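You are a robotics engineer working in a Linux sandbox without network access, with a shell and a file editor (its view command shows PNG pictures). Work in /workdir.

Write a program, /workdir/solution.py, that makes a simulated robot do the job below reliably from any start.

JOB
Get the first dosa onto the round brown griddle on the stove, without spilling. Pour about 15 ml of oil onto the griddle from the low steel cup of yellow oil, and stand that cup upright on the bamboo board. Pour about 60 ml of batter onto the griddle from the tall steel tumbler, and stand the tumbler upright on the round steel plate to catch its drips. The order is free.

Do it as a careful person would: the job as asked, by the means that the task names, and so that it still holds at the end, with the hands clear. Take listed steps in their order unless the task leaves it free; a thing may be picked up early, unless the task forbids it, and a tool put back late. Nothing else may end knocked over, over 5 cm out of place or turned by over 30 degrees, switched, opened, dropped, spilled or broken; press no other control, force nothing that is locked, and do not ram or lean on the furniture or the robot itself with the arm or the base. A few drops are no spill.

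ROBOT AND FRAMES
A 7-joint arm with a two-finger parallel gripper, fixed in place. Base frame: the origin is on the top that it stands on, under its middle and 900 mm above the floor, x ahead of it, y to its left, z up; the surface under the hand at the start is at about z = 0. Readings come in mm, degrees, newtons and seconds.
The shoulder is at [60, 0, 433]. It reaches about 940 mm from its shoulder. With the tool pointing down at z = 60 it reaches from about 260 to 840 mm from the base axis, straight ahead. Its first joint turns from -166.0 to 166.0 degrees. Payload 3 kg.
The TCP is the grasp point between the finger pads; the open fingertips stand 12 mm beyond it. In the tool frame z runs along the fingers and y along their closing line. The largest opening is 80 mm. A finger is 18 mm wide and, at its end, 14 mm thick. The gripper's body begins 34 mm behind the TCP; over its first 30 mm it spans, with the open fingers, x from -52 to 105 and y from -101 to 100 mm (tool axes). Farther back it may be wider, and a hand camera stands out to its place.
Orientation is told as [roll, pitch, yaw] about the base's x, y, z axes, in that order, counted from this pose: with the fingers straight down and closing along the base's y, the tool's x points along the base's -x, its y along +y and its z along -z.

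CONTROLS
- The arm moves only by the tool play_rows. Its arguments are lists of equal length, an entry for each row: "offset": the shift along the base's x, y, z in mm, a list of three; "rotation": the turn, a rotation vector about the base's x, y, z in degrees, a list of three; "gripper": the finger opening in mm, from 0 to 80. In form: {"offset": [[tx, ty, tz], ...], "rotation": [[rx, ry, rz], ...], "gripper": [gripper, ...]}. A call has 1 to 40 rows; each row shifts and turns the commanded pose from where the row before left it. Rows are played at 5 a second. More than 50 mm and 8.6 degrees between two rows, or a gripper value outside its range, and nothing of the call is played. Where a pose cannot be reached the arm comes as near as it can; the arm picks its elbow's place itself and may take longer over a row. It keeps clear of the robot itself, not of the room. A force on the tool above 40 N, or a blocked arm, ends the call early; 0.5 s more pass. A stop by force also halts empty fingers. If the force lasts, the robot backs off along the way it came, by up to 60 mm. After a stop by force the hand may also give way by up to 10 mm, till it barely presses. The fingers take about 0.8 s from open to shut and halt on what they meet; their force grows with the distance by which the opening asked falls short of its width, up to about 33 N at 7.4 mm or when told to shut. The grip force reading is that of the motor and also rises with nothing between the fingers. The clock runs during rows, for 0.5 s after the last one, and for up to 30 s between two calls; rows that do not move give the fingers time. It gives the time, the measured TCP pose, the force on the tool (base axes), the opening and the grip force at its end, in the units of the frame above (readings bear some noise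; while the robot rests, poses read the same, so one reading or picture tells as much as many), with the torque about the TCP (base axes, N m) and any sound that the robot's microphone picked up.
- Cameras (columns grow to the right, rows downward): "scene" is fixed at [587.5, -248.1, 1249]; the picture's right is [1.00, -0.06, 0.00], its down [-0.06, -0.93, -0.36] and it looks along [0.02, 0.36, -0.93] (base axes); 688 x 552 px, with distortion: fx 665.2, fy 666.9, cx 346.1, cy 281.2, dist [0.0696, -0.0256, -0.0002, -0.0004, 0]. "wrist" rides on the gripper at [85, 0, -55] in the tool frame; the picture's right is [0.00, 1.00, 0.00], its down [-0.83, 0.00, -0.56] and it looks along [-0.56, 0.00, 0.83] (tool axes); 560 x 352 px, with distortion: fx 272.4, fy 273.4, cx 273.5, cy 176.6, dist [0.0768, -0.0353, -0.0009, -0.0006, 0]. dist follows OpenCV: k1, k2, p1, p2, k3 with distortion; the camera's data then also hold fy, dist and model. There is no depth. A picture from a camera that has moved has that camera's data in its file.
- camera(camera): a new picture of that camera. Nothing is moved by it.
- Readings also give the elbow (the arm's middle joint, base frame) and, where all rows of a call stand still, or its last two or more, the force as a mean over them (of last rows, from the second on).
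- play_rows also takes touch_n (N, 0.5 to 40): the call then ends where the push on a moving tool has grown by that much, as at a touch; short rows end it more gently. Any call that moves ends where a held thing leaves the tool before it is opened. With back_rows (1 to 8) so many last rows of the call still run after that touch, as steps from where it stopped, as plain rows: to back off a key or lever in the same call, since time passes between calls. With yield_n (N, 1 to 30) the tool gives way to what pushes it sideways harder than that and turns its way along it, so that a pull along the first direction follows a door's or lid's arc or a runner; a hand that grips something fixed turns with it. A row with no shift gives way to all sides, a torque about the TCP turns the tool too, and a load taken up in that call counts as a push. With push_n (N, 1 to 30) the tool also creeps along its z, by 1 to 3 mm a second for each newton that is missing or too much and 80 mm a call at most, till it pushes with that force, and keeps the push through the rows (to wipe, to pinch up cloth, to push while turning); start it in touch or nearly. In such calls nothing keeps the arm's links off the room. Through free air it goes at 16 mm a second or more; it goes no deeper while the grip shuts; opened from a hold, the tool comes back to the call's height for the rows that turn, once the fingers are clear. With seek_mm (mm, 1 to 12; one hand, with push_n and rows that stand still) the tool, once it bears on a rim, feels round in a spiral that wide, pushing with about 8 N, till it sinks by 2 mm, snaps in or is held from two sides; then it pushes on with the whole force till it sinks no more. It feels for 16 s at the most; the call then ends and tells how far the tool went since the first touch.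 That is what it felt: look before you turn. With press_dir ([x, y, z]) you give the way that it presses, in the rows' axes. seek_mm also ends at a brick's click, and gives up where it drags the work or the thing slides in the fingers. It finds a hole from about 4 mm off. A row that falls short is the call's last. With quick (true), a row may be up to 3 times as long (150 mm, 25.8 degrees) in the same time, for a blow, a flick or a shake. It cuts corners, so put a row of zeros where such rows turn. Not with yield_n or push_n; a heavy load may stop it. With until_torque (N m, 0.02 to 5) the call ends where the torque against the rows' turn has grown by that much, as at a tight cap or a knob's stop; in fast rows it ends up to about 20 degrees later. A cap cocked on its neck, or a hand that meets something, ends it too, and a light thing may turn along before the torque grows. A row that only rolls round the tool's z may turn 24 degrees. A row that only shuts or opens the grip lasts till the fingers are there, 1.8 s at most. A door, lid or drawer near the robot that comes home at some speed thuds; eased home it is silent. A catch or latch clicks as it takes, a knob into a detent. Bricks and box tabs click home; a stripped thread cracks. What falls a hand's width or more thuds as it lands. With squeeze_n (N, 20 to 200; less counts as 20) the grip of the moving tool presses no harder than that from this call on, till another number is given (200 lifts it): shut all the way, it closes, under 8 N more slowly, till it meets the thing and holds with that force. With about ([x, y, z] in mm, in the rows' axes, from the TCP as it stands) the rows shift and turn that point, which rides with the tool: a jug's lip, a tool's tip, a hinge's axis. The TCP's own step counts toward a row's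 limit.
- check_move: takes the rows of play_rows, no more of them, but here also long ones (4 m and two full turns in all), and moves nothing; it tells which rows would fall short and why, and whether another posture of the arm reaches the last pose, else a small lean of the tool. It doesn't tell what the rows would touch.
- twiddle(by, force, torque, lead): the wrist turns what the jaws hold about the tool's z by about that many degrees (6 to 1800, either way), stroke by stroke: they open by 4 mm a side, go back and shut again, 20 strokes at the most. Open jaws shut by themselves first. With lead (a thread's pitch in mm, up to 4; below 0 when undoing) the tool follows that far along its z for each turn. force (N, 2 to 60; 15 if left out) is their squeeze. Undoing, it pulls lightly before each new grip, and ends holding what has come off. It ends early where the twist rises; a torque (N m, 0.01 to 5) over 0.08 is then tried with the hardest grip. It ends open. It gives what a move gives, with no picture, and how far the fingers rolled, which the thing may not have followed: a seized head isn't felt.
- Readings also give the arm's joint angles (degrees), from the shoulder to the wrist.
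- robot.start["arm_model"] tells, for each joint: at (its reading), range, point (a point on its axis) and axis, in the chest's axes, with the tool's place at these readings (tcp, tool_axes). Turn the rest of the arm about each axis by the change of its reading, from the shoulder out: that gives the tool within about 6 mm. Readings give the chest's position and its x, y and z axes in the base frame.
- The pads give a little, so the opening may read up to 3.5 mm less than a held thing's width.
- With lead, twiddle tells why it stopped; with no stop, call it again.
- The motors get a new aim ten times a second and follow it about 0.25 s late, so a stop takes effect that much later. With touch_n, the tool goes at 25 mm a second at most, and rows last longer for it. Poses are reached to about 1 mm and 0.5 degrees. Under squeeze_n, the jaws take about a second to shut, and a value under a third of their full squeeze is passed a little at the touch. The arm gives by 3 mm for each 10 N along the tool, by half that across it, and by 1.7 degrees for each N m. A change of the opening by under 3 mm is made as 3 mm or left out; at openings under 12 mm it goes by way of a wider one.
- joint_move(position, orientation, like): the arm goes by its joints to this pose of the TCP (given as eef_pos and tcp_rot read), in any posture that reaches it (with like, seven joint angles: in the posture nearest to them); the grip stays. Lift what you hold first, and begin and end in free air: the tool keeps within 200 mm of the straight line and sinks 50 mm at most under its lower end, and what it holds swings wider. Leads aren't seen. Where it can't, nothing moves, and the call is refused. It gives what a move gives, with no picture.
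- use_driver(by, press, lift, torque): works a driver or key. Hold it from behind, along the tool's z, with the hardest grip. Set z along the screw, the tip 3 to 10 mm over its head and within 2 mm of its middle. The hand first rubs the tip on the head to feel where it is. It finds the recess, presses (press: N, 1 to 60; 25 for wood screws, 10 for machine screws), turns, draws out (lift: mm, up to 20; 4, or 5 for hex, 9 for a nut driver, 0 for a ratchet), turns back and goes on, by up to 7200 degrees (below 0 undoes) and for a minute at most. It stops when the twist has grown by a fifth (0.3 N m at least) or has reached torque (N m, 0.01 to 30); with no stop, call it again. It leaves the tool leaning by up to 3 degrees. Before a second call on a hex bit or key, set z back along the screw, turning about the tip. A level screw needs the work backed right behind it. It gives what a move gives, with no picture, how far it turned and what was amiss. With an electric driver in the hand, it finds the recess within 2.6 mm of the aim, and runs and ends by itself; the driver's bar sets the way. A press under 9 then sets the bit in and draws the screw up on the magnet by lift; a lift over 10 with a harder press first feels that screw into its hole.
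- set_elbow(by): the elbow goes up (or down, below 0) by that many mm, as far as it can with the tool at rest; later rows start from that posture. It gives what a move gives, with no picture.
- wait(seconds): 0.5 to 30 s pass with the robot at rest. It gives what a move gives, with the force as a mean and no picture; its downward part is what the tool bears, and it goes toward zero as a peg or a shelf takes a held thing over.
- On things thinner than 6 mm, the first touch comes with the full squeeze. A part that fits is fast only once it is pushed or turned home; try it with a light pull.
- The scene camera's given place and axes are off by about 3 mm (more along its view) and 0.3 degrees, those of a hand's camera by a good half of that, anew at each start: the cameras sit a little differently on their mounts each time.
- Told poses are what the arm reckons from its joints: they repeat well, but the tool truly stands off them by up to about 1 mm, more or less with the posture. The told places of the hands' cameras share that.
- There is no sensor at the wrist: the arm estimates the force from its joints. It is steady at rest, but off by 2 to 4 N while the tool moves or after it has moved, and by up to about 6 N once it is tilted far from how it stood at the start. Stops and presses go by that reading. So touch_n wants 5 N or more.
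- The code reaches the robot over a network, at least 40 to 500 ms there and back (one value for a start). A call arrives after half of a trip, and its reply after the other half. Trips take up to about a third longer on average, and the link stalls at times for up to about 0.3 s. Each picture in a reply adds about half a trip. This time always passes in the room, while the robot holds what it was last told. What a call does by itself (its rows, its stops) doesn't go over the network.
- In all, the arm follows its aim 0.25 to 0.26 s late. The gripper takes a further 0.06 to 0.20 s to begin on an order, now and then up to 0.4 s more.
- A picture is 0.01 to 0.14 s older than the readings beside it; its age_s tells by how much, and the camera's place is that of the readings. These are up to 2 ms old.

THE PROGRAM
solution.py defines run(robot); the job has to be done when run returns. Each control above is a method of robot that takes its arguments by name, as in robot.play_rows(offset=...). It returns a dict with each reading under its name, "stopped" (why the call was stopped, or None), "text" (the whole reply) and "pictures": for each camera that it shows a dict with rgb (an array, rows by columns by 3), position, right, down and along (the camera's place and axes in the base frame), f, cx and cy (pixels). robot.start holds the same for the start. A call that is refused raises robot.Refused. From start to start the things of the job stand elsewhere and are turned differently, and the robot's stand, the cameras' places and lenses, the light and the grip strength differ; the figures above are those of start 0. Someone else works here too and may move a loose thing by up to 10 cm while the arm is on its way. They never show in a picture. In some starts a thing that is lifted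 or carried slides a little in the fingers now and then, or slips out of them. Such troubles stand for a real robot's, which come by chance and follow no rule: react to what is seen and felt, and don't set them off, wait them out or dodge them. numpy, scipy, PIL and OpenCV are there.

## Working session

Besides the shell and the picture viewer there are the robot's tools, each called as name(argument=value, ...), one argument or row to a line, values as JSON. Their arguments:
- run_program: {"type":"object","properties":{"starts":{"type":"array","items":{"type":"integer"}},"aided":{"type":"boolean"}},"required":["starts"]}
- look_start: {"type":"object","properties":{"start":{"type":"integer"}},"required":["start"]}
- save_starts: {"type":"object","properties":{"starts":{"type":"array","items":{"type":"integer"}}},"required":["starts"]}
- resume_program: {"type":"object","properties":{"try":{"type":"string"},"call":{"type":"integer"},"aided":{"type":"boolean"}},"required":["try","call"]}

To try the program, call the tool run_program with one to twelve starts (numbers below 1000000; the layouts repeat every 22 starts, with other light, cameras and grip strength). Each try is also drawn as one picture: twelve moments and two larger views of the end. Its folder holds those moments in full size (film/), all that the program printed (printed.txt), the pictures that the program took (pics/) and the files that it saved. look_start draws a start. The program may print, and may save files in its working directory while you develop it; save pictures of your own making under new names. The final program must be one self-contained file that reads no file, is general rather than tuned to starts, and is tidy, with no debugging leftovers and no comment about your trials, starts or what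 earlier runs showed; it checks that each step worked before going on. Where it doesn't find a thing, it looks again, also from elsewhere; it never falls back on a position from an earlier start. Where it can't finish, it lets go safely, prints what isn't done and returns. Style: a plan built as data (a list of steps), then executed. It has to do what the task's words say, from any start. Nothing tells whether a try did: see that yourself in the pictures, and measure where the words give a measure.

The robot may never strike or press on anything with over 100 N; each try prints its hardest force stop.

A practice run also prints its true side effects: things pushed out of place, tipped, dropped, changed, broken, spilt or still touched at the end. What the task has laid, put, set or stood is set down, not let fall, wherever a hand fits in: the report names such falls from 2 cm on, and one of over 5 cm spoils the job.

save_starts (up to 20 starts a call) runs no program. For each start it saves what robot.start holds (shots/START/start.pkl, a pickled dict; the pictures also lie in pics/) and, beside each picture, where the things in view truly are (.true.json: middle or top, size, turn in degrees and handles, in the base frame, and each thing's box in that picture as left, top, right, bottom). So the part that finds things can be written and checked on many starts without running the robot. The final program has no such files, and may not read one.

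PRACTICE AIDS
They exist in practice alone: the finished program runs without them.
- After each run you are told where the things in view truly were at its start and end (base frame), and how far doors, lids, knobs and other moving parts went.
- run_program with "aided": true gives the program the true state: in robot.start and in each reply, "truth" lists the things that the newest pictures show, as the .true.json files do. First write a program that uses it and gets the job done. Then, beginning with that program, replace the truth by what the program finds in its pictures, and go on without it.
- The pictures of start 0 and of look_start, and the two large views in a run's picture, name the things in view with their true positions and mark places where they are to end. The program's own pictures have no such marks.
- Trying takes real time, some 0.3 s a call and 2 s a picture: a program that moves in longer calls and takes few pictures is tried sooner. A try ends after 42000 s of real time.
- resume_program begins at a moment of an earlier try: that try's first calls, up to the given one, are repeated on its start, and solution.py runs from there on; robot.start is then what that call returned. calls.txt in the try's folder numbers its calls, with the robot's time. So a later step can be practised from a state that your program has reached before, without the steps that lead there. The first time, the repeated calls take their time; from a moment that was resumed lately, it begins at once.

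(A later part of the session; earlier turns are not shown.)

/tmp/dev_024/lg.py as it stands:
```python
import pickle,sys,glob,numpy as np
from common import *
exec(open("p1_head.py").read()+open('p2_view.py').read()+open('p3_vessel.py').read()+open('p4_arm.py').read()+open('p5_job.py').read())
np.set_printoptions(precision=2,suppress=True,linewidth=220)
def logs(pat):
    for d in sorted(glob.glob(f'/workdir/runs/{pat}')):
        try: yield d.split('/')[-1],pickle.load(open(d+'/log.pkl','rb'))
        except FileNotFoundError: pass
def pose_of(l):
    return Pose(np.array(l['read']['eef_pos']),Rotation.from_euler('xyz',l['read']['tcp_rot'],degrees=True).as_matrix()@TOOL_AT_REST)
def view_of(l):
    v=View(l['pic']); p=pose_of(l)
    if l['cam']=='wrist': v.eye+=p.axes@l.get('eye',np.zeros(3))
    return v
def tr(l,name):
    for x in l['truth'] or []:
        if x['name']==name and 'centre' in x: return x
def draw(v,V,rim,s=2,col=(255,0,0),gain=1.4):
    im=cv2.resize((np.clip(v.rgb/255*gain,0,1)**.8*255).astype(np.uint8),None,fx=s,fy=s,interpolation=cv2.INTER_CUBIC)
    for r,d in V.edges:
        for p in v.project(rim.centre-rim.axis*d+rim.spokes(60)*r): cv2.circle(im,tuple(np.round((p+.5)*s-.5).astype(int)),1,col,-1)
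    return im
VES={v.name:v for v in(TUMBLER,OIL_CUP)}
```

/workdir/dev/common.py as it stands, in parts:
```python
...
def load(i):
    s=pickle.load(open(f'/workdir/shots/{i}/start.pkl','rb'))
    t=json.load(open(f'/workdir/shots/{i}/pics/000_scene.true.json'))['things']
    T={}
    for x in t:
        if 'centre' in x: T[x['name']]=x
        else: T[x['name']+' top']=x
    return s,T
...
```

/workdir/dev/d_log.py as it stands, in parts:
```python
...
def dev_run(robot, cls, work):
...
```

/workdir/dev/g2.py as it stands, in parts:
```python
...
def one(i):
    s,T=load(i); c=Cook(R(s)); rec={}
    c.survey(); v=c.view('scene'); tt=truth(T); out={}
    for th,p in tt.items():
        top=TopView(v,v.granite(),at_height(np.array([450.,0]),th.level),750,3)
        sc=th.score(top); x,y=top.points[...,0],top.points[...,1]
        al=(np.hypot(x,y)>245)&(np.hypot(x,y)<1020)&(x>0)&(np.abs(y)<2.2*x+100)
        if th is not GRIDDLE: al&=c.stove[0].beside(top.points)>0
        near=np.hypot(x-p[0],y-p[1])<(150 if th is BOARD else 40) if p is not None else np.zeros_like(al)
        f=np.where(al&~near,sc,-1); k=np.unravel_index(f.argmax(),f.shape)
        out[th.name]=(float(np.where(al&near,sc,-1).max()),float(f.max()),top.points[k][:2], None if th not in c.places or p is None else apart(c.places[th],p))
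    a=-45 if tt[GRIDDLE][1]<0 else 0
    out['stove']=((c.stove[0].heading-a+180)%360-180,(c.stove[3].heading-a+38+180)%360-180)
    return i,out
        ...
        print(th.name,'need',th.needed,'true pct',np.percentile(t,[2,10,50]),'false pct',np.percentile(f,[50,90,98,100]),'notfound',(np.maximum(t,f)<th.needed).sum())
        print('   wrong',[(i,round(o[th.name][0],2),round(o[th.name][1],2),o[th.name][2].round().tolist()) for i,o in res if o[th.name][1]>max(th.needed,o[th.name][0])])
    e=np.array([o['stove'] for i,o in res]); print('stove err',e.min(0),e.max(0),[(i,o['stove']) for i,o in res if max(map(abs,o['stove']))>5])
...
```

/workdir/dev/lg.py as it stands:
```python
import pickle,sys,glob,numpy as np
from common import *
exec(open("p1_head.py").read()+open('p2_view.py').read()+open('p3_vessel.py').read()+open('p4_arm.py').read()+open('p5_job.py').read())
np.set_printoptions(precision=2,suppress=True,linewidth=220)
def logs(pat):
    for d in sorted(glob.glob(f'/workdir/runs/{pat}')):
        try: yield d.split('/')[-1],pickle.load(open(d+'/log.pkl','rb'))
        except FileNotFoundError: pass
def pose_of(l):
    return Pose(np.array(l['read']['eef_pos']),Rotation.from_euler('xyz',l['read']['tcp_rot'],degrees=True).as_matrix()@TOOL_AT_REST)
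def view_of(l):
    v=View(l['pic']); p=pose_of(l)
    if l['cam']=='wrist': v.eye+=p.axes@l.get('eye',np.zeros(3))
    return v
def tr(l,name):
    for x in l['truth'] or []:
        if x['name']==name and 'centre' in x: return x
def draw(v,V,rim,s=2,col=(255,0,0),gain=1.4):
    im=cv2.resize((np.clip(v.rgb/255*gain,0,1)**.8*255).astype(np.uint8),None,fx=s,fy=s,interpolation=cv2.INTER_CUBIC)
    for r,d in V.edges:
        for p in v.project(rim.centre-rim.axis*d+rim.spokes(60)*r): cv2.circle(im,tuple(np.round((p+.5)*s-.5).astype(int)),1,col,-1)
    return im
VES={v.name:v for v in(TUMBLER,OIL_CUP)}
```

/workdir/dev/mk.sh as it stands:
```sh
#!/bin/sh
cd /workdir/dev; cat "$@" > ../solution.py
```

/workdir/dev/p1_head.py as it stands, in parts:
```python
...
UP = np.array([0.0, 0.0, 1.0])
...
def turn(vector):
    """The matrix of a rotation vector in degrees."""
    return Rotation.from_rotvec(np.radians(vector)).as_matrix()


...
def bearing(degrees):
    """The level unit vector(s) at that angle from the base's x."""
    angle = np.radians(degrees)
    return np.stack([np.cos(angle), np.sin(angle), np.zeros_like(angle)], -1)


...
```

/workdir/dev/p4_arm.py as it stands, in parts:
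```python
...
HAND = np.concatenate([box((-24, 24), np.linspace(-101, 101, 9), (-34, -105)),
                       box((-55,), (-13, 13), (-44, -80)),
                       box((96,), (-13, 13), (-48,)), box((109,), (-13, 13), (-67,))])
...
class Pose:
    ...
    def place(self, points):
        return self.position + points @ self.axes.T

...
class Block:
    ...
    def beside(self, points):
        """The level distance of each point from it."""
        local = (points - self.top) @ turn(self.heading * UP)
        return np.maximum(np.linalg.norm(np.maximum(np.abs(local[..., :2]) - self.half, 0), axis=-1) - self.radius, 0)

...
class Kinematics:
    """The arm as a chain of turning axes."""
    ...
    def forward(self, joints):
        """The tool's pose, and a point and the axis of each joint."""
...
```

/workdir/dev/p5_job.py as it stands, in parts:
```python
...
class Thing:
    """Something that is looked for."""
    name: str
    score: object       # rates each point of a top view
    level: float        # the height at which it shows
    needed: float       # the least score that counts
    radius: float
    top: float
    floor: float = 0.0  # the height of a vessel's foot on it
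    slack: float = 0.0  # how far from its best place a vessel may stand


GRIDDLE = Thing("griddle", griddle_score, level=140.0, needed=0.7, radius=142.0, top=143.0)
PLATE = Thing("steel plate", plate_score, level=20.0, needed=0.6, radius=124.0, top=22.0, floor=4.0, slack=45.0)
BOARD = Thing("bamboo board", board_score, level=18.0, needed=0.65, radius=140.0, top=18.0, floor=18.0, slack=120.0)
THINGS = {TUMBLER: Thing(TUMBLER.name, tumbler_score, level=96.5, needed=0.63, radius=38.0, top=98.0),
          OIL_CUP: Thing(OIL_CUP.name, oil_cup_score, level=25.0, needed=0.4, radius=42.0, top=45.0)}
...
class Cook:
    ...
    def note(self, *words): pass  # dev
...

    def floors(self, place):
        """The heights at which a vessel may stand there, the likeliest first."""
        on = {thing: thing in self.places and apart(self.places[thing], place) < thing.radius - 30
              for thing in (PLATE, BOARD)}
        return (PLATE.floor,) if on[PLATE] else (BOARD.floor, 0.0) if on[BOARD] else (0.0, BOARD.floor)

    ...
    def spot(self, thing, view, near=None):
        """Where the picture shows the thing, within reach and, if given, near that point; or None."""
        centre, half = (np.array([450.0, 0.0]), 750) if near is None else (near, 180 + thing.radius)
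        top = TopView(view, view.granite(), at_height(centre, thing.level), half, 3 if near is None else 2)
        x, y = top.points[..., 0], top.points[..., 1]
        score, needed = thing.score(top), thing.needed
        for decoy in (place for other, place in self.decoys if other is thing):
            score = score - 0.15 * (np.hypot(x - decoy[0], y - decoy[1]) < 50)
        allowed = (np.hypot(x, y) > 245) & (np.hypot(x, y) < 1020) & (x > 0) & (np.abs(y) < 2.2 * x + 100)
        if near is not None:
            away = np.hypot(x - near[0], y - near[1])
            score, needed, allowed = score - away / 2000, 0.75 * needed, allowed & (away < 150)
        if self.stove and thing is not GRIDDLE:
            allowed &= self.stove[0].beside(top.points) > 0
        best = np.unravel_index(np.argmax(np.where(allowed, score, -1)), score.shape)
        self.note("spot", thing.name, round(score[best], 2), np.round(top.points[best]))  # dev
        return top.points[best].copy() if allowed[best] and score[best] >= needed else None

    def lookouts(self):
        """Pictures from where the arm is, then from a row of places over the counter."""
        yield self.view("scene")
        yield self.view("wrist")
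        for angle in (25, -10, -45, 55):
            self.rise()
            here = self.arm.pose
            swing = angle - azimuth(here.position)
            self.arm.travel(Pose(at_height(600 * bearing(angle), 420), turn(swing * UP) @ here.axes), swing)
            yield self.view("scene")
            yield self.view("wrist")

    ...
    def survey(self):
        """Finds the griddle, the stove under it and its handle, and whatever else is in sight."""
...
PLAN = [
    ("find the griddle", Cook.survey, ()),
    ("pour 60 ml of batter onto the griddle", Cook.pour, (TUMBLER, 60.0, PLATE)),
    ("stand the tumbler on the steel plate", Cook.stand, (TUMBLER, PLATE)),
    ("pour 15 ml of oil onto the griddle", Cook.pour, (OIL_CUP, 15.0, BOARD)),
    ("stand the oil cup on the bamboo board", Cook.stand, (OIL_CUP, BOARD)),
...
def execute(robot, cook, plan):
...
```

View /workdir/viz/g8.png

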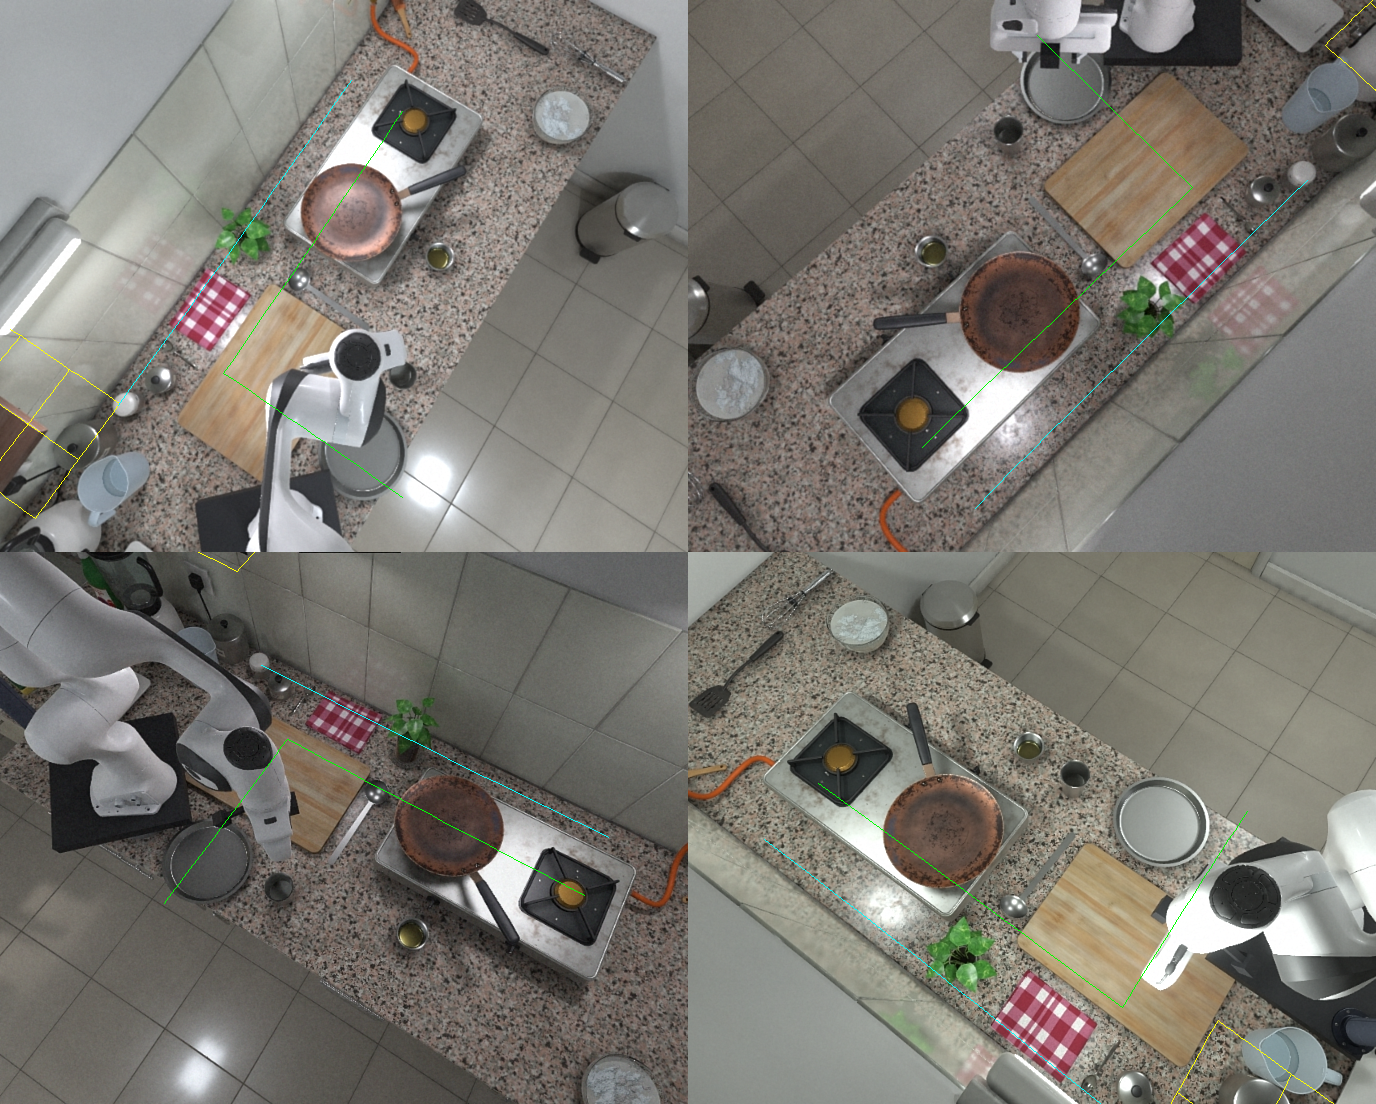

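```bash
cd /workdir/dev; cat > g9.py <<'E'
from g2 import *
K=Kinematics(load(0)[0])
def clear(q,rot):
    tool,pts,ax=K.forward(np.array(q)); Rm=turn(rot*UP)
    seg=lambda a,b,r:[(p,r) for p in np.linspace(a,b,6)]
    B=seg(tool.place(-130*UP),tool.place(-240*UP),50)+seg(pts[5]-10*ax[5],pts[5]+85*ax[5],55)+seg(pts[3],pts[5]+85*ax[5],55)+[(p,0) for p in tool.place(HAND)]
    P=np.array([b[0] for b in B])@Rm.T; r=np.array([b[1] for b in B])
    wall=(630-P[:,1]-r).min()
    d=np.stack([np.maximum(P[:,0]-100,0),np.maximum(460-P[:,1],0),np.maximum(550-P[:,2],0)],1); shelf=(np.linalg.norm(d,axis=1)-r).min()
    plant=(np.hypot(np.maximum(np.hypot(P[:,0]-578,P[:,1]-539)-78,0),np.maximum(P[:,2]-221,0))-r).min()
    return wall,shelf,plant
if __name__=='__main__':
  out=[]
  for f in sorted(sum((glob.glob(f'/workdir/runs/{p}/moves.pkl') for p in sys.argv[1:]),[])):
    n=f.split('/')[3]; i=int(n.split('start')[1]); M=pickle.load(open(f,'rb'))
    C=np.array([clear(m[4],45 if i%22==17 else 0) for m in M]); out.append((n,C.min(0),[M[k][2] for k in C.argmin(0)]))
  for j,nm in enumerate(('wall','shelf','plant')): print(nm,[(n,round(c[j]),np.round(p[j]).tolist()) for n,c,p in sorted(out,key=lambda o:o[1][j])[:5]],len(out))
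E
python g9.py '01[89]*' '020*' '024*' '030*'
```

```text
wall [('030_start17', -4, [544.0, 253.0, 420.0]), ('020_start17', 115, [793.0, -265.0, 285.0]), ('019_start17', 121, [785.0, -259.0, 285.0]), ('024_start105', 123, [792.0, -266.0, 285.0]), ('024_start101', 124, [748.0, 368.0, 238.0])] 42
shelf [('030_start17', -33, [544.0, 253.0, 420.0]), ('030_start103', 52, [129.0, 274.0, 285.0]), ('030_start1013', 53, [130.0, 273.0, 285.0]), ('030_start104', 54, [126.0, 272.0, 285.0]), ('030_start1064', 55, [126.0, 272.0, 285.0])] 42
plant [('024_start105', 67, [793.0, -266.0, 181.0]), ('018_start8', 73, [741.0, 370.0, 184.0]), ('024_start106', 76, [741.0, 367.0, 185.0]), ('018_start7', 76, [742.0, 367.0, 186.0]), ('024_start107', 84, [805.0, 281.0, 208.0])] 42
```

```bash
cd /workdir/dev; python - <<'E'
def sub(f,*pairs):
    s=open(f).read()
    for a,b in pairs:
        assert s.count(a)==1,(f,a,s.count(a))
        s=s.replace(a,b)
    open(f,'w').write(s)
sub('p5_job.py',
('''    slack: float = 0.0  # how far from its best place a vessel may stand
''','''    slack: float = 0.0  # how far from its best place a vessel may stand
    stay: float = 0.05  # by how much a place has to score better for each 100 mm from the one expected
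'''),
('''BOARD = Thing("bamboo board", board_score, level=18.0, needed=0.65, radius=140.0, top=18.0, floor=18.0, slack=120.0)
''','''BOARD = Thing("bamboo board", board_score, level=18.0, needed=0.65, radius=140.0, top=18.0, floor=18.0, slack=120.0,
              stay=0.2)
'''),
('''    def floors(self, place):''','''    def open_counter(self, points):
        """Which points lie off the stove, ahead of the robot's stand and well away from the wall and its shelf."""
        stove = self.stove[0]
        local, base = ((point - stove.top) @ turn(stove.heading * UP) for point in (points, np.zeros(3)))
        return (stove.beside(points) > 0) & (local[..., 0] > base[0] + 230) & (local[..., 1] * np.sign(base[1]) > -70)

    def floors(self, place):'''),
('''(np.hypot(x, y) < 1020) & (x > 0) & (np.abs(y) < 2.2 * x + 100)''','''(np.hypot(x, y) < 1020) & (x > 0)'''),
('score - away / 2000,','score - thing.stay * away / 100,'),
('''            allowed &= self.stove[0].beside(top.points) > 0
''','''            allowed &= self.open_counter(top.points)
'''),
('''then from a row of places over the counter."""''','''then from a row of places over the open side of the counter."""'''),
('''        for angle in (25, -10, -45, 55):
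''','''        along = self.stove[0].heading if self.stove else -20.0
        for angle in (along - 30, along + 25, along):
'''),
('600 * bearing(angle), 420','480 * bearing(angle), 400'))
s=open('g2.py').read()
s=s.replace("&(x>0)&(np.abs(y)<2.2*x+100)","&(x>0)").replace("al&=c.stove[0].beside(top.points)>0","al&=c.open_counter(top.points)")
s=s.replace("if o[th.name][1]>max(th.needed,o[th.name][0])])","if o[th.name][1]>max(th.needed,o[th.name][0]) and th is not BOARD])")
open('g2.py','w').write(s)
E
time python g2.py; python - <<'E'
import pickle
r=pickle.load(open('/tmp/g2.pkl','rb'))
for n in ('steel tumbler','oil cup'): print(n,[(i,round(o[n][1],2),o[n][2].round().tolist()) for i,o in sorted(r,key=lambda x:-x[1][n][1])[:4]])
print([o['steel tumbler'] for i,o in r if i==127])
E
cat > d10.py <<'E'
class Blind(Cook):
    """sees nothing in the first pictures of each search, so that all lookouts are visited"""
    def lookouts(self):
        for n, view in enumerate(super().lookouts()):
            for t in (PLATE, BOARD, *THINGS.values()):
                if t not in self.places and self.stove: self.note('look', n); self.spot(t, view)
            if n >= 6 or not self.stove: yield view
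def work(c):
    c.survey()
    for t in (PLATE, BOARD, *THINGS.values()): c.places.pop(t, None)
    execute(c.spy, c, [PLAN[2], PLAN[4]])
def run(robot): dev_run(robot, Blind, work)
E
./mk.sh p1_head.py p2_view.py p3_vessel.py p4_arm.py p5_job.py d_log.py d10.py; cd ..; python -c "import solution"
```

```text
griddle need 0.7 true pct [1.2  1.21 1.27] false pct [0.45 0.51 0.55 0.61] notfound 0
   wrong []
steel plate need 0.6 true pct [0.05 1.04 1.22] false pct [0.45 0.55 0.65 0.75] notfound 10
   wrong []
bamboo board need 0.65 true pct [-1.    0.78  1.  ] false pct [0.81 0.84 0.98 1.  ] notfound 6
   wrong []
steel tumbler need 0.63 true pct [0.78 0.97 1.15] false pct [0.27 0.36 0.44 0.6 ] notfound 1
   wrong []
oil cup need 0.4 true pct [0.93 0.96 0.99] false pct [0.02 0.09 0.19 0.35] notfound 0
   wrong []
stove err [-2. -3.] [0. 2.] []
griddle [12.08 13.04 13.04 14.04 17.03]
steel plate [15.3  15.56 15.65 16.4  17.89]
steel tumbler [13.04 14.   14.14 14.87 14.87]
oil cup [13.15 13.34 14.14 15.3  17.69]
steel tumbler [(61, 0.6, [648.0, -159.0]), (10, 0.5, [441.0, -93.0]), (1047, 0.45, [567.0, 345.0]), (4, 0.44, [873.0, -141.0])]
oil cup [(1071, 0.35, [771.0, 33.0]), (1048, 0.3, [795.0, -6.0]), (1054, 0.23, [801.0, -54.0]), (1021, 0.19, [777.0, -66.0])]
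[(0.2751588917260394, 0.35421548210853054, array([ 177., -300.]), None)]
real	2m4.154s
user	3m39.921s
sys	0m16.360s
```

run_program(
  starts=[127,1051,103,1013],
  aided=true,
)

```text
start 127: the program ran to its end; ended at 40 s after 27 calls; force stops 0; side effects: none; picture: runs/035_start127/film.png
truly, at the start (base frame, mm): oil cup middle [647.0, -561.0, 22.0], turned 175.0 degrees; tawa griddle middle [814.0, -422.0, 154.0], turned -83.0 degrees; bamboo board top [403.0, -7.0, 18.0], turned -45.0 degrees; steel tumbler middle [342.0, -371.0, 49.0], turned -7.0 degrees; steel plate top [161.0, -224.0, 4.0], turned 49.0 degrees; steel ladle middle [593.0, -214.0, 16.0], turned 43.0 degrees
truly, at the end (base frame, mm): oil cup middle [647.0, -561.0, 22.0], turned 175.0 degrees; tawa griddle middle [814.0, -422.0, 154.0], turned -83.0 degrees; bamboo board top [403.0, -7.0, 18.0], turned -45.0 degrees; steel tumbler middle [342.0, -371.0, 49.0], turned -7.0 degrees; steel plate top [161.0, -224.0, 4.0], turned 49.0 degrees; steel plate middle [161.0, -224.0, 11.0], turned 49.0 degrees
Trouble: the arm fell short of its aim
Trouble: the arm fell short of its aim
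Trouble: the arm fell short of its aim
Trouble: the arm fell short of its aim
Trouble: the arm fell short of its aim
Not done: stand the tumbler on the steel plate; stand the oil cup on the bamboo board

start 1051: the program ran to its end; ended at 42 s after 27 calls; force stops 0; side effects: none; picture: runs/035_start1051/film.png
truly, at the start (base frame, mm): oil cup middle [647.0, -561.0, 22.0], turned 175.0 degrees; tawa griddle middle [814.0, -422.0, 154.0], turned -83.0 degrees; bamboo board top [403.0, -7.0, 18.0], turned -45.0 degrees; steel tumbler middle [342.0, -371.0, 49.0], turned -7.0 degrees; steel plate top [161.0, -224.0, 4.0], turned 49.0 degrees; steel plate middle [161.0, -224.0, 11.0], turned 49.0 degrees; steel ladle middle [593.0, -214.0, 16.0], turned 43.0 degrees
truly, at the end (base frame, mm): oil cup middle [647.0, -561.0, 22.0], turned 175.0 degrees; tawa griddle middle [814.0, -422.0, 154.0], turned -83.0 degrees; bamboo board top [403.0, -7.0, 18.0], turned -45.0 degrees; steel tumbler middle [342.0, -371.0, 49.0], turned -7.0 degrees; steel plate top [161.0, -224.0, 4.0], turned 49.0 degrees; steel plate middle [161.0, -224.0, 11.0], turned 49.0 degrees
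Trouble: the arm fell short of its aim
Trouble: the arm fell short of its aim
Trouble: the arm fell short of its aim
Trouble: the arm fell short of its aim
Trouble: the arm fell short of its aim
Not done: stand the tumbler on the steel plate; stand the oil cup on the bamboo board

start 103: the program ran to its end; ended at 40 s after 27 calls; force stops 0; side effects: none; picture: runs/035_start103/film.png
truly, at the start (base frame, mm): oil cup middle [798.0, 2.0, 22.0], turned -129.0 degrees; tawa griddle middle [874.0, 277.0, 154.0], turned -38.0 degrees; bamboo board top [290.0, 280.0, 18.0], turned 0.0 degrees; steel tumbler middle [640.0, 19.0, 49.0], turned -153.0 degrees; steel plate top [400.0, -34.0, 4.0], turned 8.0 degrees; steel ladle middle [571.0, 268.0, 16.0], turned 88.0 degrees
truly, at the end (base frame, mm): oil cup middle [798.0, 2.0, 22.0], turned -129.0 degrees; tawa griddle middle [874.0, 277.0, 154.0], turned -38.0 degrees; bamboo board top [290.0, 280.0, 18.0], turned 0.0 degrees; steel tumbler middle [640.0, 19.0, 49.0], turned -153.0 degrees; steel plate top [400.0, -34.0, 4.0], turned 8.0 degrees; steel plate middle [400.0, -34.0, 11.0], turned 8.0 degrees
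Trouble: the arm fell short of its aim
Trouble: the arm fell short of its aim
Trouble: the arm fell short of its aim
Trouble: the arm fell short of its aim
Trouble: the arm fell short of its aim
Not done: stand the tumbler on the steel plate; stand the oil cup on the bamboo board

start 1013: the program ran to its end; ended at 50 s after 27 calls; force stops 0; side effects: none; picture: runs/035_start1013/film.png
truly, at the start (base frame, mm): oil cup middle [852.0, -69.0, 22.0], turned -39.0 degrees; tawa griddle middle [874.0, 277.0, 154.0], turned -38.0 degrees; bamboo board top [290.0, 280.0, 18.0], turned 0.0 degrees; steel tumbler middle [584.0, -33.0, 49.0], turned -47.0 degrees; steel plate top [380.0, -10.0, 4.0], turned 0.0 degrees
truly, at the end (base frame, mm): oil cup middle [852.0, -69.0, 22.0], turned -39.0 degrees; tawa griddle middle [874.0, 277.0, 154.0], turned -38.0 degrees; bamboo board top [290.0, 280.0, 18.0], turned 0.0 degrees; steel tumbler middle [584.0, -33.0, 49.0], turned -47.0 degrees; steel plate top [380.0, -10.0, 4.0], turned 0.0 degrees; steel plate middle [380.0, -10.0, 11.0], turned 0.0 degrees
Trouble: the arm fell short of its aim
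Trouble: the arm fell short of its aim
Trouble: the arm fell short of its aim
Trouble: the arm fell short of its aim
Trouble: the arm fell short of its aim
Not done: stand the tumbler on the steel plate; stand the oil cup on the bamboo board
```

```bash
cd /workdir; ls; ls dev; ls runs | tail -20; cat dev/p5_job.py
```

```text
dev
pics
runs
shots
solution.py
start0
viz
b1.py
b2.py
b3.py
b4.py
cache.py
col.py
common.py
d1.py
d10.py
d2.py
d3.py
d4.py
d5.py
d6.py
d7.py
d8.py
d9.py
d_log.py
e1.py
e2.py
e3.py
e4.py
e5.py
e6.py
e7.py
f1.py
f2.py
fin.sh
final_v1.py
g1.py
g2.py
g3.py
g4.py
g5.py
g6.py
g7.py
g8.py
g9.py
gr.py
h1.py
h2.py
k1.py
k2.py
k3.py
k4.py
k5.py
k6.py
k7.py
last.sh
lg.py
lib0.py
lv.py
m1.py
mk.sh
old
p1_head.py
p2_view.py
p3_vessel.py
p4_arm.py
p5_job.py
pinch
r1.py
r2.py
r3.py
rt.py
s1.py
s2.py
scan.py
sm.py
t1.py
t2.py
t3.py
t4.py
u1.py
u2.py
v1.py
vis0.py
w1.py
w2.py
w3.py
032_start120
032_start121
032_start122
032_start125
033_start123
033_start124
033_start126
033_start127
033_start128
033_start129
033_start130
033_start131
033_start132
033_start133
033_start149
033_start153
035_start1013
035_start103
035_start1051
035_start127


# ---------------------------------------------------------------- the job

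@dataclass(frozen=True)
class Thing:
    """Something that is looked for."""
    name: str
    score: object       # rates each point of a top view
    level: float        # the height at which it shows
    needed: float       # the least score that counts
    radius: float
    top: float
    floor: float = 0.0  # the height of a vessel's foot on it
    slack: float = 0.0  # how far from its best place a vessel may stand
    stay: float = 0.05  # by how much a place has to score better for each 100 mm from the one expected


GRIDDLE = Thing("griddle", griddle_score, level=140.0, needed=0.7, radius=142.0, top=143.0)
PLATE = Thing("steel plate", plate_score, level=20.0, needed=0.6, radius=124.0, top=22.0, floor=4.0, slack=45.0)
BOARD = Thing("bamboo board", board_score, level=18.0, needed=0.65, radius=140.0, top=18.0, floor=18.0, slack=120.0,
              stay=0.2)
THINGS = {TUMBLER: Thing(TUMBLER.name, tumbler_score, level=96.5, needed=0.63, radius=38.0, top=98.0),
          OIL_CUP: Thing(OIL_CUP.name, oil_cup_score, level=25.0, needed=0.4, radius=42.0, top=45.0)}

TRAVEL = 285.0          # height of the grasp point on the way
REACH = (275.0, 882.0)  # how near to the base and how far from it the grasp point goes on the way
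OPEN = 80.0             # the widest opening
BACK = 33.0             # how far behind a vessel's middle the fingers pass its rim
POURING_WRIST = -80.0   # angle of the last joint from which the hand can tip far
DRAIN = 4.0             # seconds for which a tilt is held


def within_reach(point):
    reach = np.hypot(point[0], point[1])
    return at_height(point * np.clip(reach, *REACH) / reach, point[2])


def grip_pose(vessel, centre, heading, dip):
    """The pose that has the pads on both sides of the vessel, just under its flared rim."""
    ahead, right = bearing(heading), bearing(heading - 90)
    axes = turn(right * (90 - dip)) @ np.stack([ahead, right, -UP], 1)
    return Pose(centre - vessel.depth * UP - 4 * np.cos(np.radians(dip)) * ahead, axes)


@dataclass
class Hold:
    """A vessel in the fingers."""
    vessel: Vessel
    rim: Rim                # in the tool frame, as last seen
    taken: Rim              # the same, when it was taken
    origin: np.ndarray      # where its foot stood
    heading: float = None   # the way in which it is being tipped

    @property
    def slid(self):
        return (np.linalg.norm(self.rim.centre - self.taken.centre) > 8
                or self.rim.axis @ self.taken.axis < np.cos(np.radians(10)))

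    def _axes(self, heading, tilt):
        """The tool's axes for that tilt toward the heading, and the lip in the tool frame."""
        left = unit(np.cross(self.rim.axis, [1.0, 0.0, 0.0]))
        own = np.stack([np.cross(left, self.rim.axis), left, self.rim.axis])
        return (turn(heading * UP) @ turn([0.0, tilt, 0.0]) @ own,
                self.rim.centre + own[0] * self.vessel.radius)

    def standing(self, foot, heading):
        axes, _ = self._axes(heading, 0.0)
        return Pose(foot + self.vessel.height * UP - axes @ self.rim.centre, axes)

    def pouring(self, griddle, heading, tilt):
        """The lip over the griddle, as low as the vessel and the hand allow.

        To save reach, the lip stays a little short of the middle and the hand swivels toward the base as it tips.
        """
        heading += 0.35 * tilt * np.sin(np.radians(heading - azimuth(griddle)))
        axes, lip = self._axes(heading, tilt)
        lowest = ((np.concatenate([HAND, self.vessel.outline(self.rim)]) - lip) @ axes[2]).min()
        point = griddle - 30 * bearing(azimuth(griddle)) - 12 * bearing(heading)
        return Pose(at_height(point, GRIDDLE.top + 14 + max(-lowest, 16)) - axes @ lip, axes)


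@dataclass
class Content:
    """What is known of the liquid in a vessel."""
    vessel: Vessel
    full: float = 0.0       # ml before it was first tipped
    tilt: float = 0.0       # the most that it has been tipped
    readings: list = field(default_factory=list)    # ml, as read since it was last tipped

    @property
    def poured(self):
        if not self.tilt:
            return 0.0
        expected = self.vessel.kept(self.tilt)
        surplus = np.median(self.readings) - expected if self.readings else 0.0
        return self.full - self.vessel.cling - expected - float(np.clip(self.vessel.trust * surplus, -6, 6))

    def tilt_to_pour(self, ml):
        """The tilt at which that much more runs out."""
        if not self.tilt:
            self.full = float(np.median(self.readings))
            return self.vessel.tilt_keeping(self.full - self.vessel.cling - ml)
        return self.vessel.tilt_keeping(self.vessel.kept(self.tilt) - ml)


class Cook:
    """The steps of the job.  Each goes on from whatever state the last one has left."""

    def __init__(self, robot):
        self.arm = Arm(robot)
        self.places = {}        # where each thing was last seen
        self.decoys = []        # (thing, place): it seemed to be there, but a look from near did not show it
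        self.stove = []
        self.hold = None
        self.contents = {vessel: Content(vessel) for vessel in THINGS}

    def note(self, *words): pass  # dev
    # -- looking

    def obstacles(self):
        column = Block(400 * UP, 130.0)
        return [column, *self.stove,
                *(Block(at_height(place, thing.top), thing.radius) for thing, place in self.places.items())]

    def open_counter(self, points):
        """Which points lie off the stove, ahead of the robot's stand and well away from the wall and its shelf."""
        stove = self.stove[0]
        local, base = ((point - stove.top) @ turn(stove.heading * UP) for point in (points, np.zeros(3)))
        return (stove.beside(points) > 0) & (local[..., 0] > base[0] + 230) & (local[..., 1] * np.sign(base[1]) > -70)

    def floors(self, place):
        """The heights at which a vessel may stand there, the likeliest first."""
        on = {thing: thing in self.places and apart(self.places[thing], place) < thing.radius - 30
              for thing in (PLATE, BOARD)}
        return (PLATE.floor,) if on[PLATE] else (BOARD.floor, 0.0) if on[BOARD] else (0.0, BOARD.floor)

    def view(self, camera):
        """A new picture, with the robot and its load masked."""
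        view, (near, far) = self.arm.look(camera), self.arm.parts()
        load = [self.hold.vessel.outline(self.arm.pose.outward(self.hold.rim))] if self.hold else []
        for part in near + load + (far if camera == "scene" else []):
            view.hide(part)
        return view

    def spot(self, thing, view, near=None):
        """Where the picture shows the thing, within reach and, if given, near that point; or None."""
        centre, half = (np.array([450.0, 0.0]), 750) if near is None else (near, 180 + thing.radius)
        top = TopView(view, view.granite(), at_height(centre, thing.level), half, 3 if near is None else 2)
        x, y = top.points[..., 0], top.points[..., 1]
        score, needed = thing.score(top), thing.needed
        for decoy in (place for other, place in self.decoys if other is thing):
            score = score - 0.15 * (np.hypot(x - decoy[0], y - decoy[1]) < 50)
        allowed = (np.hypot(x, y) > 245) & (np.hypot(x, y) < 1020) & (x > 0)
        if near is not None:
            away = np.hypot(x - near[0], y - near[1])
            score, needed, allowed = score - thing.stay * away / 100, 0.75 * needed, allowed & (away < 150)
        if self.stove and thing is not GRIDDLE:
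            allowed &= self.open_counter(top.points)
        best = np.unravel_index(np.argmax(np.where(allowed, score, -1)), score.shape)
        self.note("spot", thing.name, round(score[best], 2), np.round(top.points[best]))  # dev
        return top.points[best].copy() if allowed[best] and score[best] >= needed else None

    def lookouts(self):
        """Pictures from where the arm is, then from a row of places over the open side of the counter."""
        yield self.view("scene")
        yield self.view("wrist")
        along = self.stove[0].heading if self.stove else -20.0
        for angle in (along - 30, along + 25, along):
            self.rise()
            here = self.arm.pose
            swing = angle - azimuth(here.position)
            self.arm.travel(Pose(at_height(480 * bearing(angle), 400), turn(swing * UP) @ here.axes), swing)
            yield self.view("scene")
            yield self.view("wrist")

    def find(self, thing):
        """Looks round until the thing is seen.  Returns the picture that shows it."""
        for view in self.lookouts():
            point = self.spot(thing, view)
            if point is not None:
                self.places[thing] = point
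                return view
        raise Trouble(f"the {thing.name} was not found")

    def gripping(self, vessel):
        return abs(self.arm.gap - vessel.width) < 9

    def watch(self):
        """Sees how the vessel sits in the fingers now and, if it is upright, how much is in it."""
        hold, vessel = self.hold, self.hold.vessel
        if not self.gripping(vessel):
            raise Trouble(f"the {vessel.name} has left the fingers")
        view, pose = self.arm.look("wrist"), self.arm.pose
        rim, quality = fit_held(view, vessel, pose.outward(hold.rim), pose)
        if quality < 0.5:
            raise Trouble(f"the {vessel.name} is not made out in the fingers")
        hold.rim = pose.inward(rim)
        level = read_level(view, vessel, rim) if rim.tilt < 12 else None
        if level is not None:
            self.contents[vessel].readings.append(vessel.volume(level))
        self.note("held", self.arm.gap, hold.rim.centre, np.degrees(hold.rim.axis[:2]), f"q {quality:.2f} tilt {rim.tilt:.1f}", level and f"level {level:.1f} ml {vessel.volume(level):.1f}")  # dev
        return rim

    # -- moving

    def rise(self):
        pose = self.arm.pose
        self.arm.glide(Pose(within_reach(pose.position), pose.axes).at(max(pose.position[2], TRAVEL)), stride=20)

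    def go_over(self, place, routes, obstacles, wrist=None):
        """Travels to over a place, with the heading that suits one of the routes best.

        A route gives the poses that have to be reached for a place and a heading.  Returns route and heading.
        """
        def from_above(route):
            return lambda heading: [(poses := route(place, heading))[0].at(TRAVEL), *poses]
        load = [self.hold.vessel.outline(self.hold.rim)] if self.hold else []
        number, heading, twist = self.arm.choose([from_above(route) for route in routes], obstacles, load, wrist)
        self.note("go", number, round(heading), twist, np.array(self.arm.last_choice))  # dev
        self.arm.travel(routes[number](place, heading)[0].at(TRAVEL), twist, 30 if self.hold else 45)
        return routes[number], heading

    def hover(self, thing, routes, wrist=None):
        """Goes over the thing until the hand's camera shows that it is still there."""
        for _ in range(5):
            self.rise()
            if self.hold:
                self.watch()
            if thing not in self.places:
                self.find(thing)
            place = within_reach(self.places.pop(thing))
            route, heading = self.go_over(place, routes, self.obstacles(), wrist)
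            seen = self.spot(thing, self.view("wrist"), place)
            if seen is None:
                self.decoys.append((thing, place))
                continue
            self.places[thing] = seen
            if apart(within_reach(seen), place) < max(30, thing.slack / 2):
                return route, heading
        raise Trouble(f"the {thing.name} is not seen from near")

    def tip(self, heading, tilt, pace):
        """Tips the vessel over the griddle, from its present tilt, by `pace` degrees a row at most."""
        rim = self.arm.pose.outward(self.hold.rim)
        start = rim.tilt * np.sign(rim.axis @ bearing(heading))

        def path(share):
            return self.hold.pouring(self.places[GRIDDLE], heading, start + share * (tilt - start))
        self.hold.heading = heading
        self.arm.glide(path(0), stride=15)
        self.arm.sweep(path, abs(tilt - start) / pace)
        self.hold.heading = heading if tilt else None

    # -- taking and leaving

    def approach(self, vessel):
        """Brings the open fingers just over the vessel.  Returns its rim and the pose that grips it."""
        arm, thing = self.arm, THINGS[vessel]

        def way_in(dip, place, heading):
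            grip = grip_pose(vessel, at_height(place, self.floors(place)[0] + vessel.height), heading, dip)
            return [grip.back(BACK), grip]
        for _ in range(4):
            self.rise()
            arm.opening = OPEN
            route, heading = self.hover(thing, [partial(way_in, dip) for dip in vessel.dips], POURING_WRIST)
            floors = self.floors(self.places[thing])
            floor = floors[0]
            for _ in range(3):
                aim = at_height(self.places[thing], floor + vessel.height)
                arm.glide(route(aim, heading)[1].back(10).at(aim[2] + 35))
                view = arm.look("wrist")
                rim, quality = fit_rim(view, vessel, Rim(aim), aim, standing_freedoms(5, 5))
                self.note("rim", rim.centre, round(quality, 2))  # dev
                floor = min(floors, key=lambda floor: abs(floor + vessel.height - rim.centre[2]))
                error = floor + vessel.height - rim.centre[2]
                if quality < 0.45 or abs(error) > 12:
                    break
                centre = self.places[thing] = rim.centre + view.axes[2] * error / view.axes[2, 2]
                if np.linalg.norm(centre - aim) < 5:
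                    return Rim(centre), route(centre, heading)[1].at(centre[2] - vessel.depth)
            self.decoys.append((thing, self.places.pop(thing)))
        raise Trouble(f"the {vessel.name} is not made out from near")

    def take(self, vessel):
        """Slides the fingers round the vessel, grips and lifts it, unless it is in the fingers already."""
        if self.hold:
            return
        arm = self.arm
        rim, grip = self.approach(vessel)
        arm.glide(grip.back(BACK).raised(vessel.depth + 20))
        if arm.feel([grip.back(BACK), grip], 5, 8):
            raise Trouble(f"the fingers met something on their way round the {vessel.name}")
        arm.grip(0)
        pose, expected = arm.pose, grip.inward(rim)
        seen, quality = fit_rim(arm.look("wrist"), vessel, pose.outward(expected), pose.position,
                                held_freedoms(pose.axes, (4.0, 3.0, 4.0), (1.0, 1.0, 1.0)))
        error = expected.centre - pose.inward(seen).centre
        self.note("pinch", arm.gap, pose.position - grip.position, error, f"q {quality:.2f} tilt {seen.tilt:.1f}")  # dev
        if not self.gripping(vessel) or quality < 0.45 or np.linalg.norm(error) > 10:
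            raise Trouble(f"the fingers did not get hold of the {vessel.name}")
        arm.eye_shift += error
        taken = Rim(expected.centre, pose.inward(seen).axis)
        self.hold = Hold(vessel, taken, taken, rim.centre - vessel.height * UP)
        del self.places[THINGS[vessel]]
        self.watch()
        arm.glide(pose.raised(15), stride=6)
        self.watch()

    def set_down(self, foot, heading):
        """Lowers the vessel until it is felt to stand, lets go and rises.  Returns its rim."""
        arm, vessel = self.arm, self.hold.vessel
        down = self.hold.standing(foot, heading)
        arm.glide(down.raised(10), stride=12)
        for _ in range(4):
            touched = arm.feel([down.raised(-10)], 1.5, 6)
            self.note("down", touched, arm.pose.position - down.position, arm.state["force"])  # dev
            if not touched or arm.pose.position[2] - down.position[2] < 4:
                break
        if not touched or abs(arm.pose.position[2] - down.position[2]) > 6 or not self.gripping(vessel):
            raise Trouble(f"the {vessel.name} did not come to stand at the height of its place")
        arm.grip(OPEN)
        self.hold = None
        self.places[THINGS[vessel]] = foot
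        arm.glide(arm.pose.back(BACK), stride=8)
        arm.glide(arm.pose.raised(vessel.depth + 35), stride=12)
        expected = Rim(foot + vessel.height * UP)
        rim, quality = fit_rim(arm.look("wrist"), vessel, expected, foot, standing_freedoms(4, 2))
        self.note("stood", rim.centre - expected.centre, round(quality, 2))  # dev
        self.rise()
        if quality < 0.45 or abs(rim.centre[2] - expected.centre[2]) > 6:
            raise Trouble(f"the {vessel.name} is not seen standing upright")
        return rim

    def recover(self):
        """After trouble: takes stock of what is in the fingers, rights it and rises."""
        arm = self.arm
        arm.rest(0.5)
        if self.hold:
            rim = arm.pose.outward(self.hold.rim)
            if not self.gripping(self.hold.vessel):
                self.places[THINGS[self.hold.vessel]] = rim.centre
                self.hold = None
            elif self.hold.heading is not None and GRIDDLE in self.places:
                self.tip(self.hold.heading, 0, pace=4)
        if not self.hold and arm.gap > 40:
            arm.grip(OPEN)
        self.rise()

    def let_go(self):
        """Stands what is still held where it was taken from."""
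        if self.hold:
            foot = self.hold.origin
            self.rise()
            _, heading = self.go_over(foot, [lambda place, heading: [self.hold.standing(place, heading)]],
                                      self.obstacles())
            self.set_down(foot, heading)

    # -- steps

    def survey(self):
        """Finds the griddle, the stove under it and its handle, and whatever else is in sight."""
        view = self.find(GRIDDLE)
        griddle, granite = self.places[GRIDDLE], view.granite()
        top = TopView(view, granite, at_height(griddle, 95), 540, 3)
        steel = sum(np.sign(170 - abs(aside)) * top.rays(top.smooth, np.arange(-120, 470, 10), aside)
                    for aside in (-195, -145, 145, 195))
        along = float(np.argmax(steel.mean(1)))
        top = TopView(view, granite, at_height(griddle, 165), 330, 3)
        left, bar, right = (top.rays(np.log(top.light), np.arange(180, 310, 5), aside) for aside in (28, 0, -28))
        handle = float(np.argmax(ramp(np.minimum(left, right) - bar, 0, 0.4).mean(1)))
        middle = griddle + 170 * bearing(along)
        self.note("stove", along, handle)  # dev
        self.stove = [Block(at_height(middle, 97), 5.0, (302, 166), along),
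                      *(Block(at_height(middle + knob * bearing(along), 80), 5.0, (20, 186), along)
                        for knob in (-110, 110)),
                      Block(at_height(griddle + 255 * bearing(handle), 185), 18.0, (70, 0), handle)]
        for thing in (PLATE, BOARD, *THINGS.values()):
            point = self.spot(thing, view)
            if point is not None:
                self.places[thing] = point

    def gauge(self, heading):
        """Reads the level over the griddle, from several poses if need be."""
        content = self.contents[self.hold.vessel]
        for tilt, lift in ((0, 0), (6, 30), (-6, 30), (0, 60)):
            self.arm.glide(self.hold.pouring(self.places[GRIDDLE], heading, tilt).raised(lift), stride=15)
            self.arm.rest(1.5)
            self.watch()
            if len(content.readings) >= 2:
                return
        if not content.readings:
            raise Trouble(f"the level in the {content.vessel.name} does not show")

    def pour(self, vessel, wanted, rest):
        """Pours most of the amount, measures what has run out, and makes up the rest.

        A vessel that has slid in the fingers is not tipped but stood on `rest`, to be taken anew.
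        """
        content = self.contents[vessel]
        self.take(vessel)

        def route(place, heading):
            return [self.hold.pouring(place, heading, tilt) for tilt in (0, 15, 45, vessel.steepest)]
        _, heading = self.hover(GRIDDLE, [route])
        for _ in range(5):
            self.gauge(heading)
            missing = wanted - content.poured
            self.note("POURED", vessel.name, f"{content.poured:.1f} full {content.full:.1f} tilt {content.tilt:.1f} kept {vessel.kept(content.tilt):.1f}", np.array(content.readings))  # dev
            if missing < 0.08 * wanted:
                print(f"About {content.poured:.0f} ml poured from the {vessel.name}.")
                return
            if self.hold.slid:
                self.stand(vessel, rest)
                raise Trouble(f"the {vessel.name} slid in the fingers")
            tilt = content.tilt_to_pour(missing if content.tilt else 0.7 * missing)
            self.tip(heading, tilt - 15, pace=4)
            self.watch()
            before, content.tilt, content.readings = content.tilt, max(content.tilt, tilt), []
            self.tip(heading, tilt, pace=1.5)
            self.arm.rest(DRAIN)
            seen = self.watch().tilt
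            content.tilt = max(before, float(np.clip(tilt, seen - 1.5, seen + 1.5)))
            self.tip(heading, 0, pace=4)
        raise Trouble(f"only about {content.poured:.0f} ml ran out")

    def stand(self, vessel, thing):
        """Stands the vessel on the thing and checks that it is there."""
        self.take(vessel)

        def route(place, heading):
            return [self.hold.standing(at_height(place, thing.floor), heading)]
        _, heading = self.hover(thing, [route])
        place = self.places[thing]
        self.watch()
        self.arm.glide(route(place, heading)[0].raised(50), stride=20)
        seen = self.spot(thing, self.view("wrist"), place)
        if seen is not None and apart(seen, place) > 0.7 * thing.slack:
            raise Trouble(f"the {thing.name} is no longer where it was")
        self.watch()
        rim = self.set_down(at_height(place, thing.floor), heading)
        for camera in ("wrist", "scene"):
            view = self.view(camera)
            view.hide(vessel.outline(rim))
            seen = self.spot(thing, view, place)
            if seen is not None and apart(seen, rim.centre) < thing.slack:
                return
        raise Trouble(f"the {vessel.name} is not seen well on the {thing.name}")


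# ---------------------------------------------------------------- the plan

PLAN = [
    ("find the griddle", Cook.survey, ()),
    ("pour 60 ml of batter onto the griddle", Cook.pour, (TUMBLER, 60.0, PLATE)),
    ("stand the tumbler on the steel plate", Cook.stand, (TUMBLER, PLATE)),
    ("pour 15 ml of oil onto the griddle", Cook.pour, (OIL_CUP, 15.0, BOARD)),
    ("stand the oil cup on the bamboo board", Cook.stand, (OIL_CUP, BOARD)),
]
ATTEMPTS = 5


def succeeds(robot, action, *arguments):
    try:
        action(*arguments)
    except (Trouble, robot.Refused) as trouble:
        print(f"Trouble: {trouble}")
        return False
    return True


def execute(robot, cook, plan):
    for number, (_, step, arguments) in enumerate(plan):
        for _ in range(ATTEMPTS):
            if succeeds(robot, step, cook, *arguments):
                break
            succeeds(robot, cook.recover)
        else:
            succeeds(robot, cook.let_go)
            print("Not done:", "; ".join(words for words, _, _ in plan[number:]))
            return
    print("Done.")


def run(robot):
    execute(robot, Cook(robot), PLAN)
```

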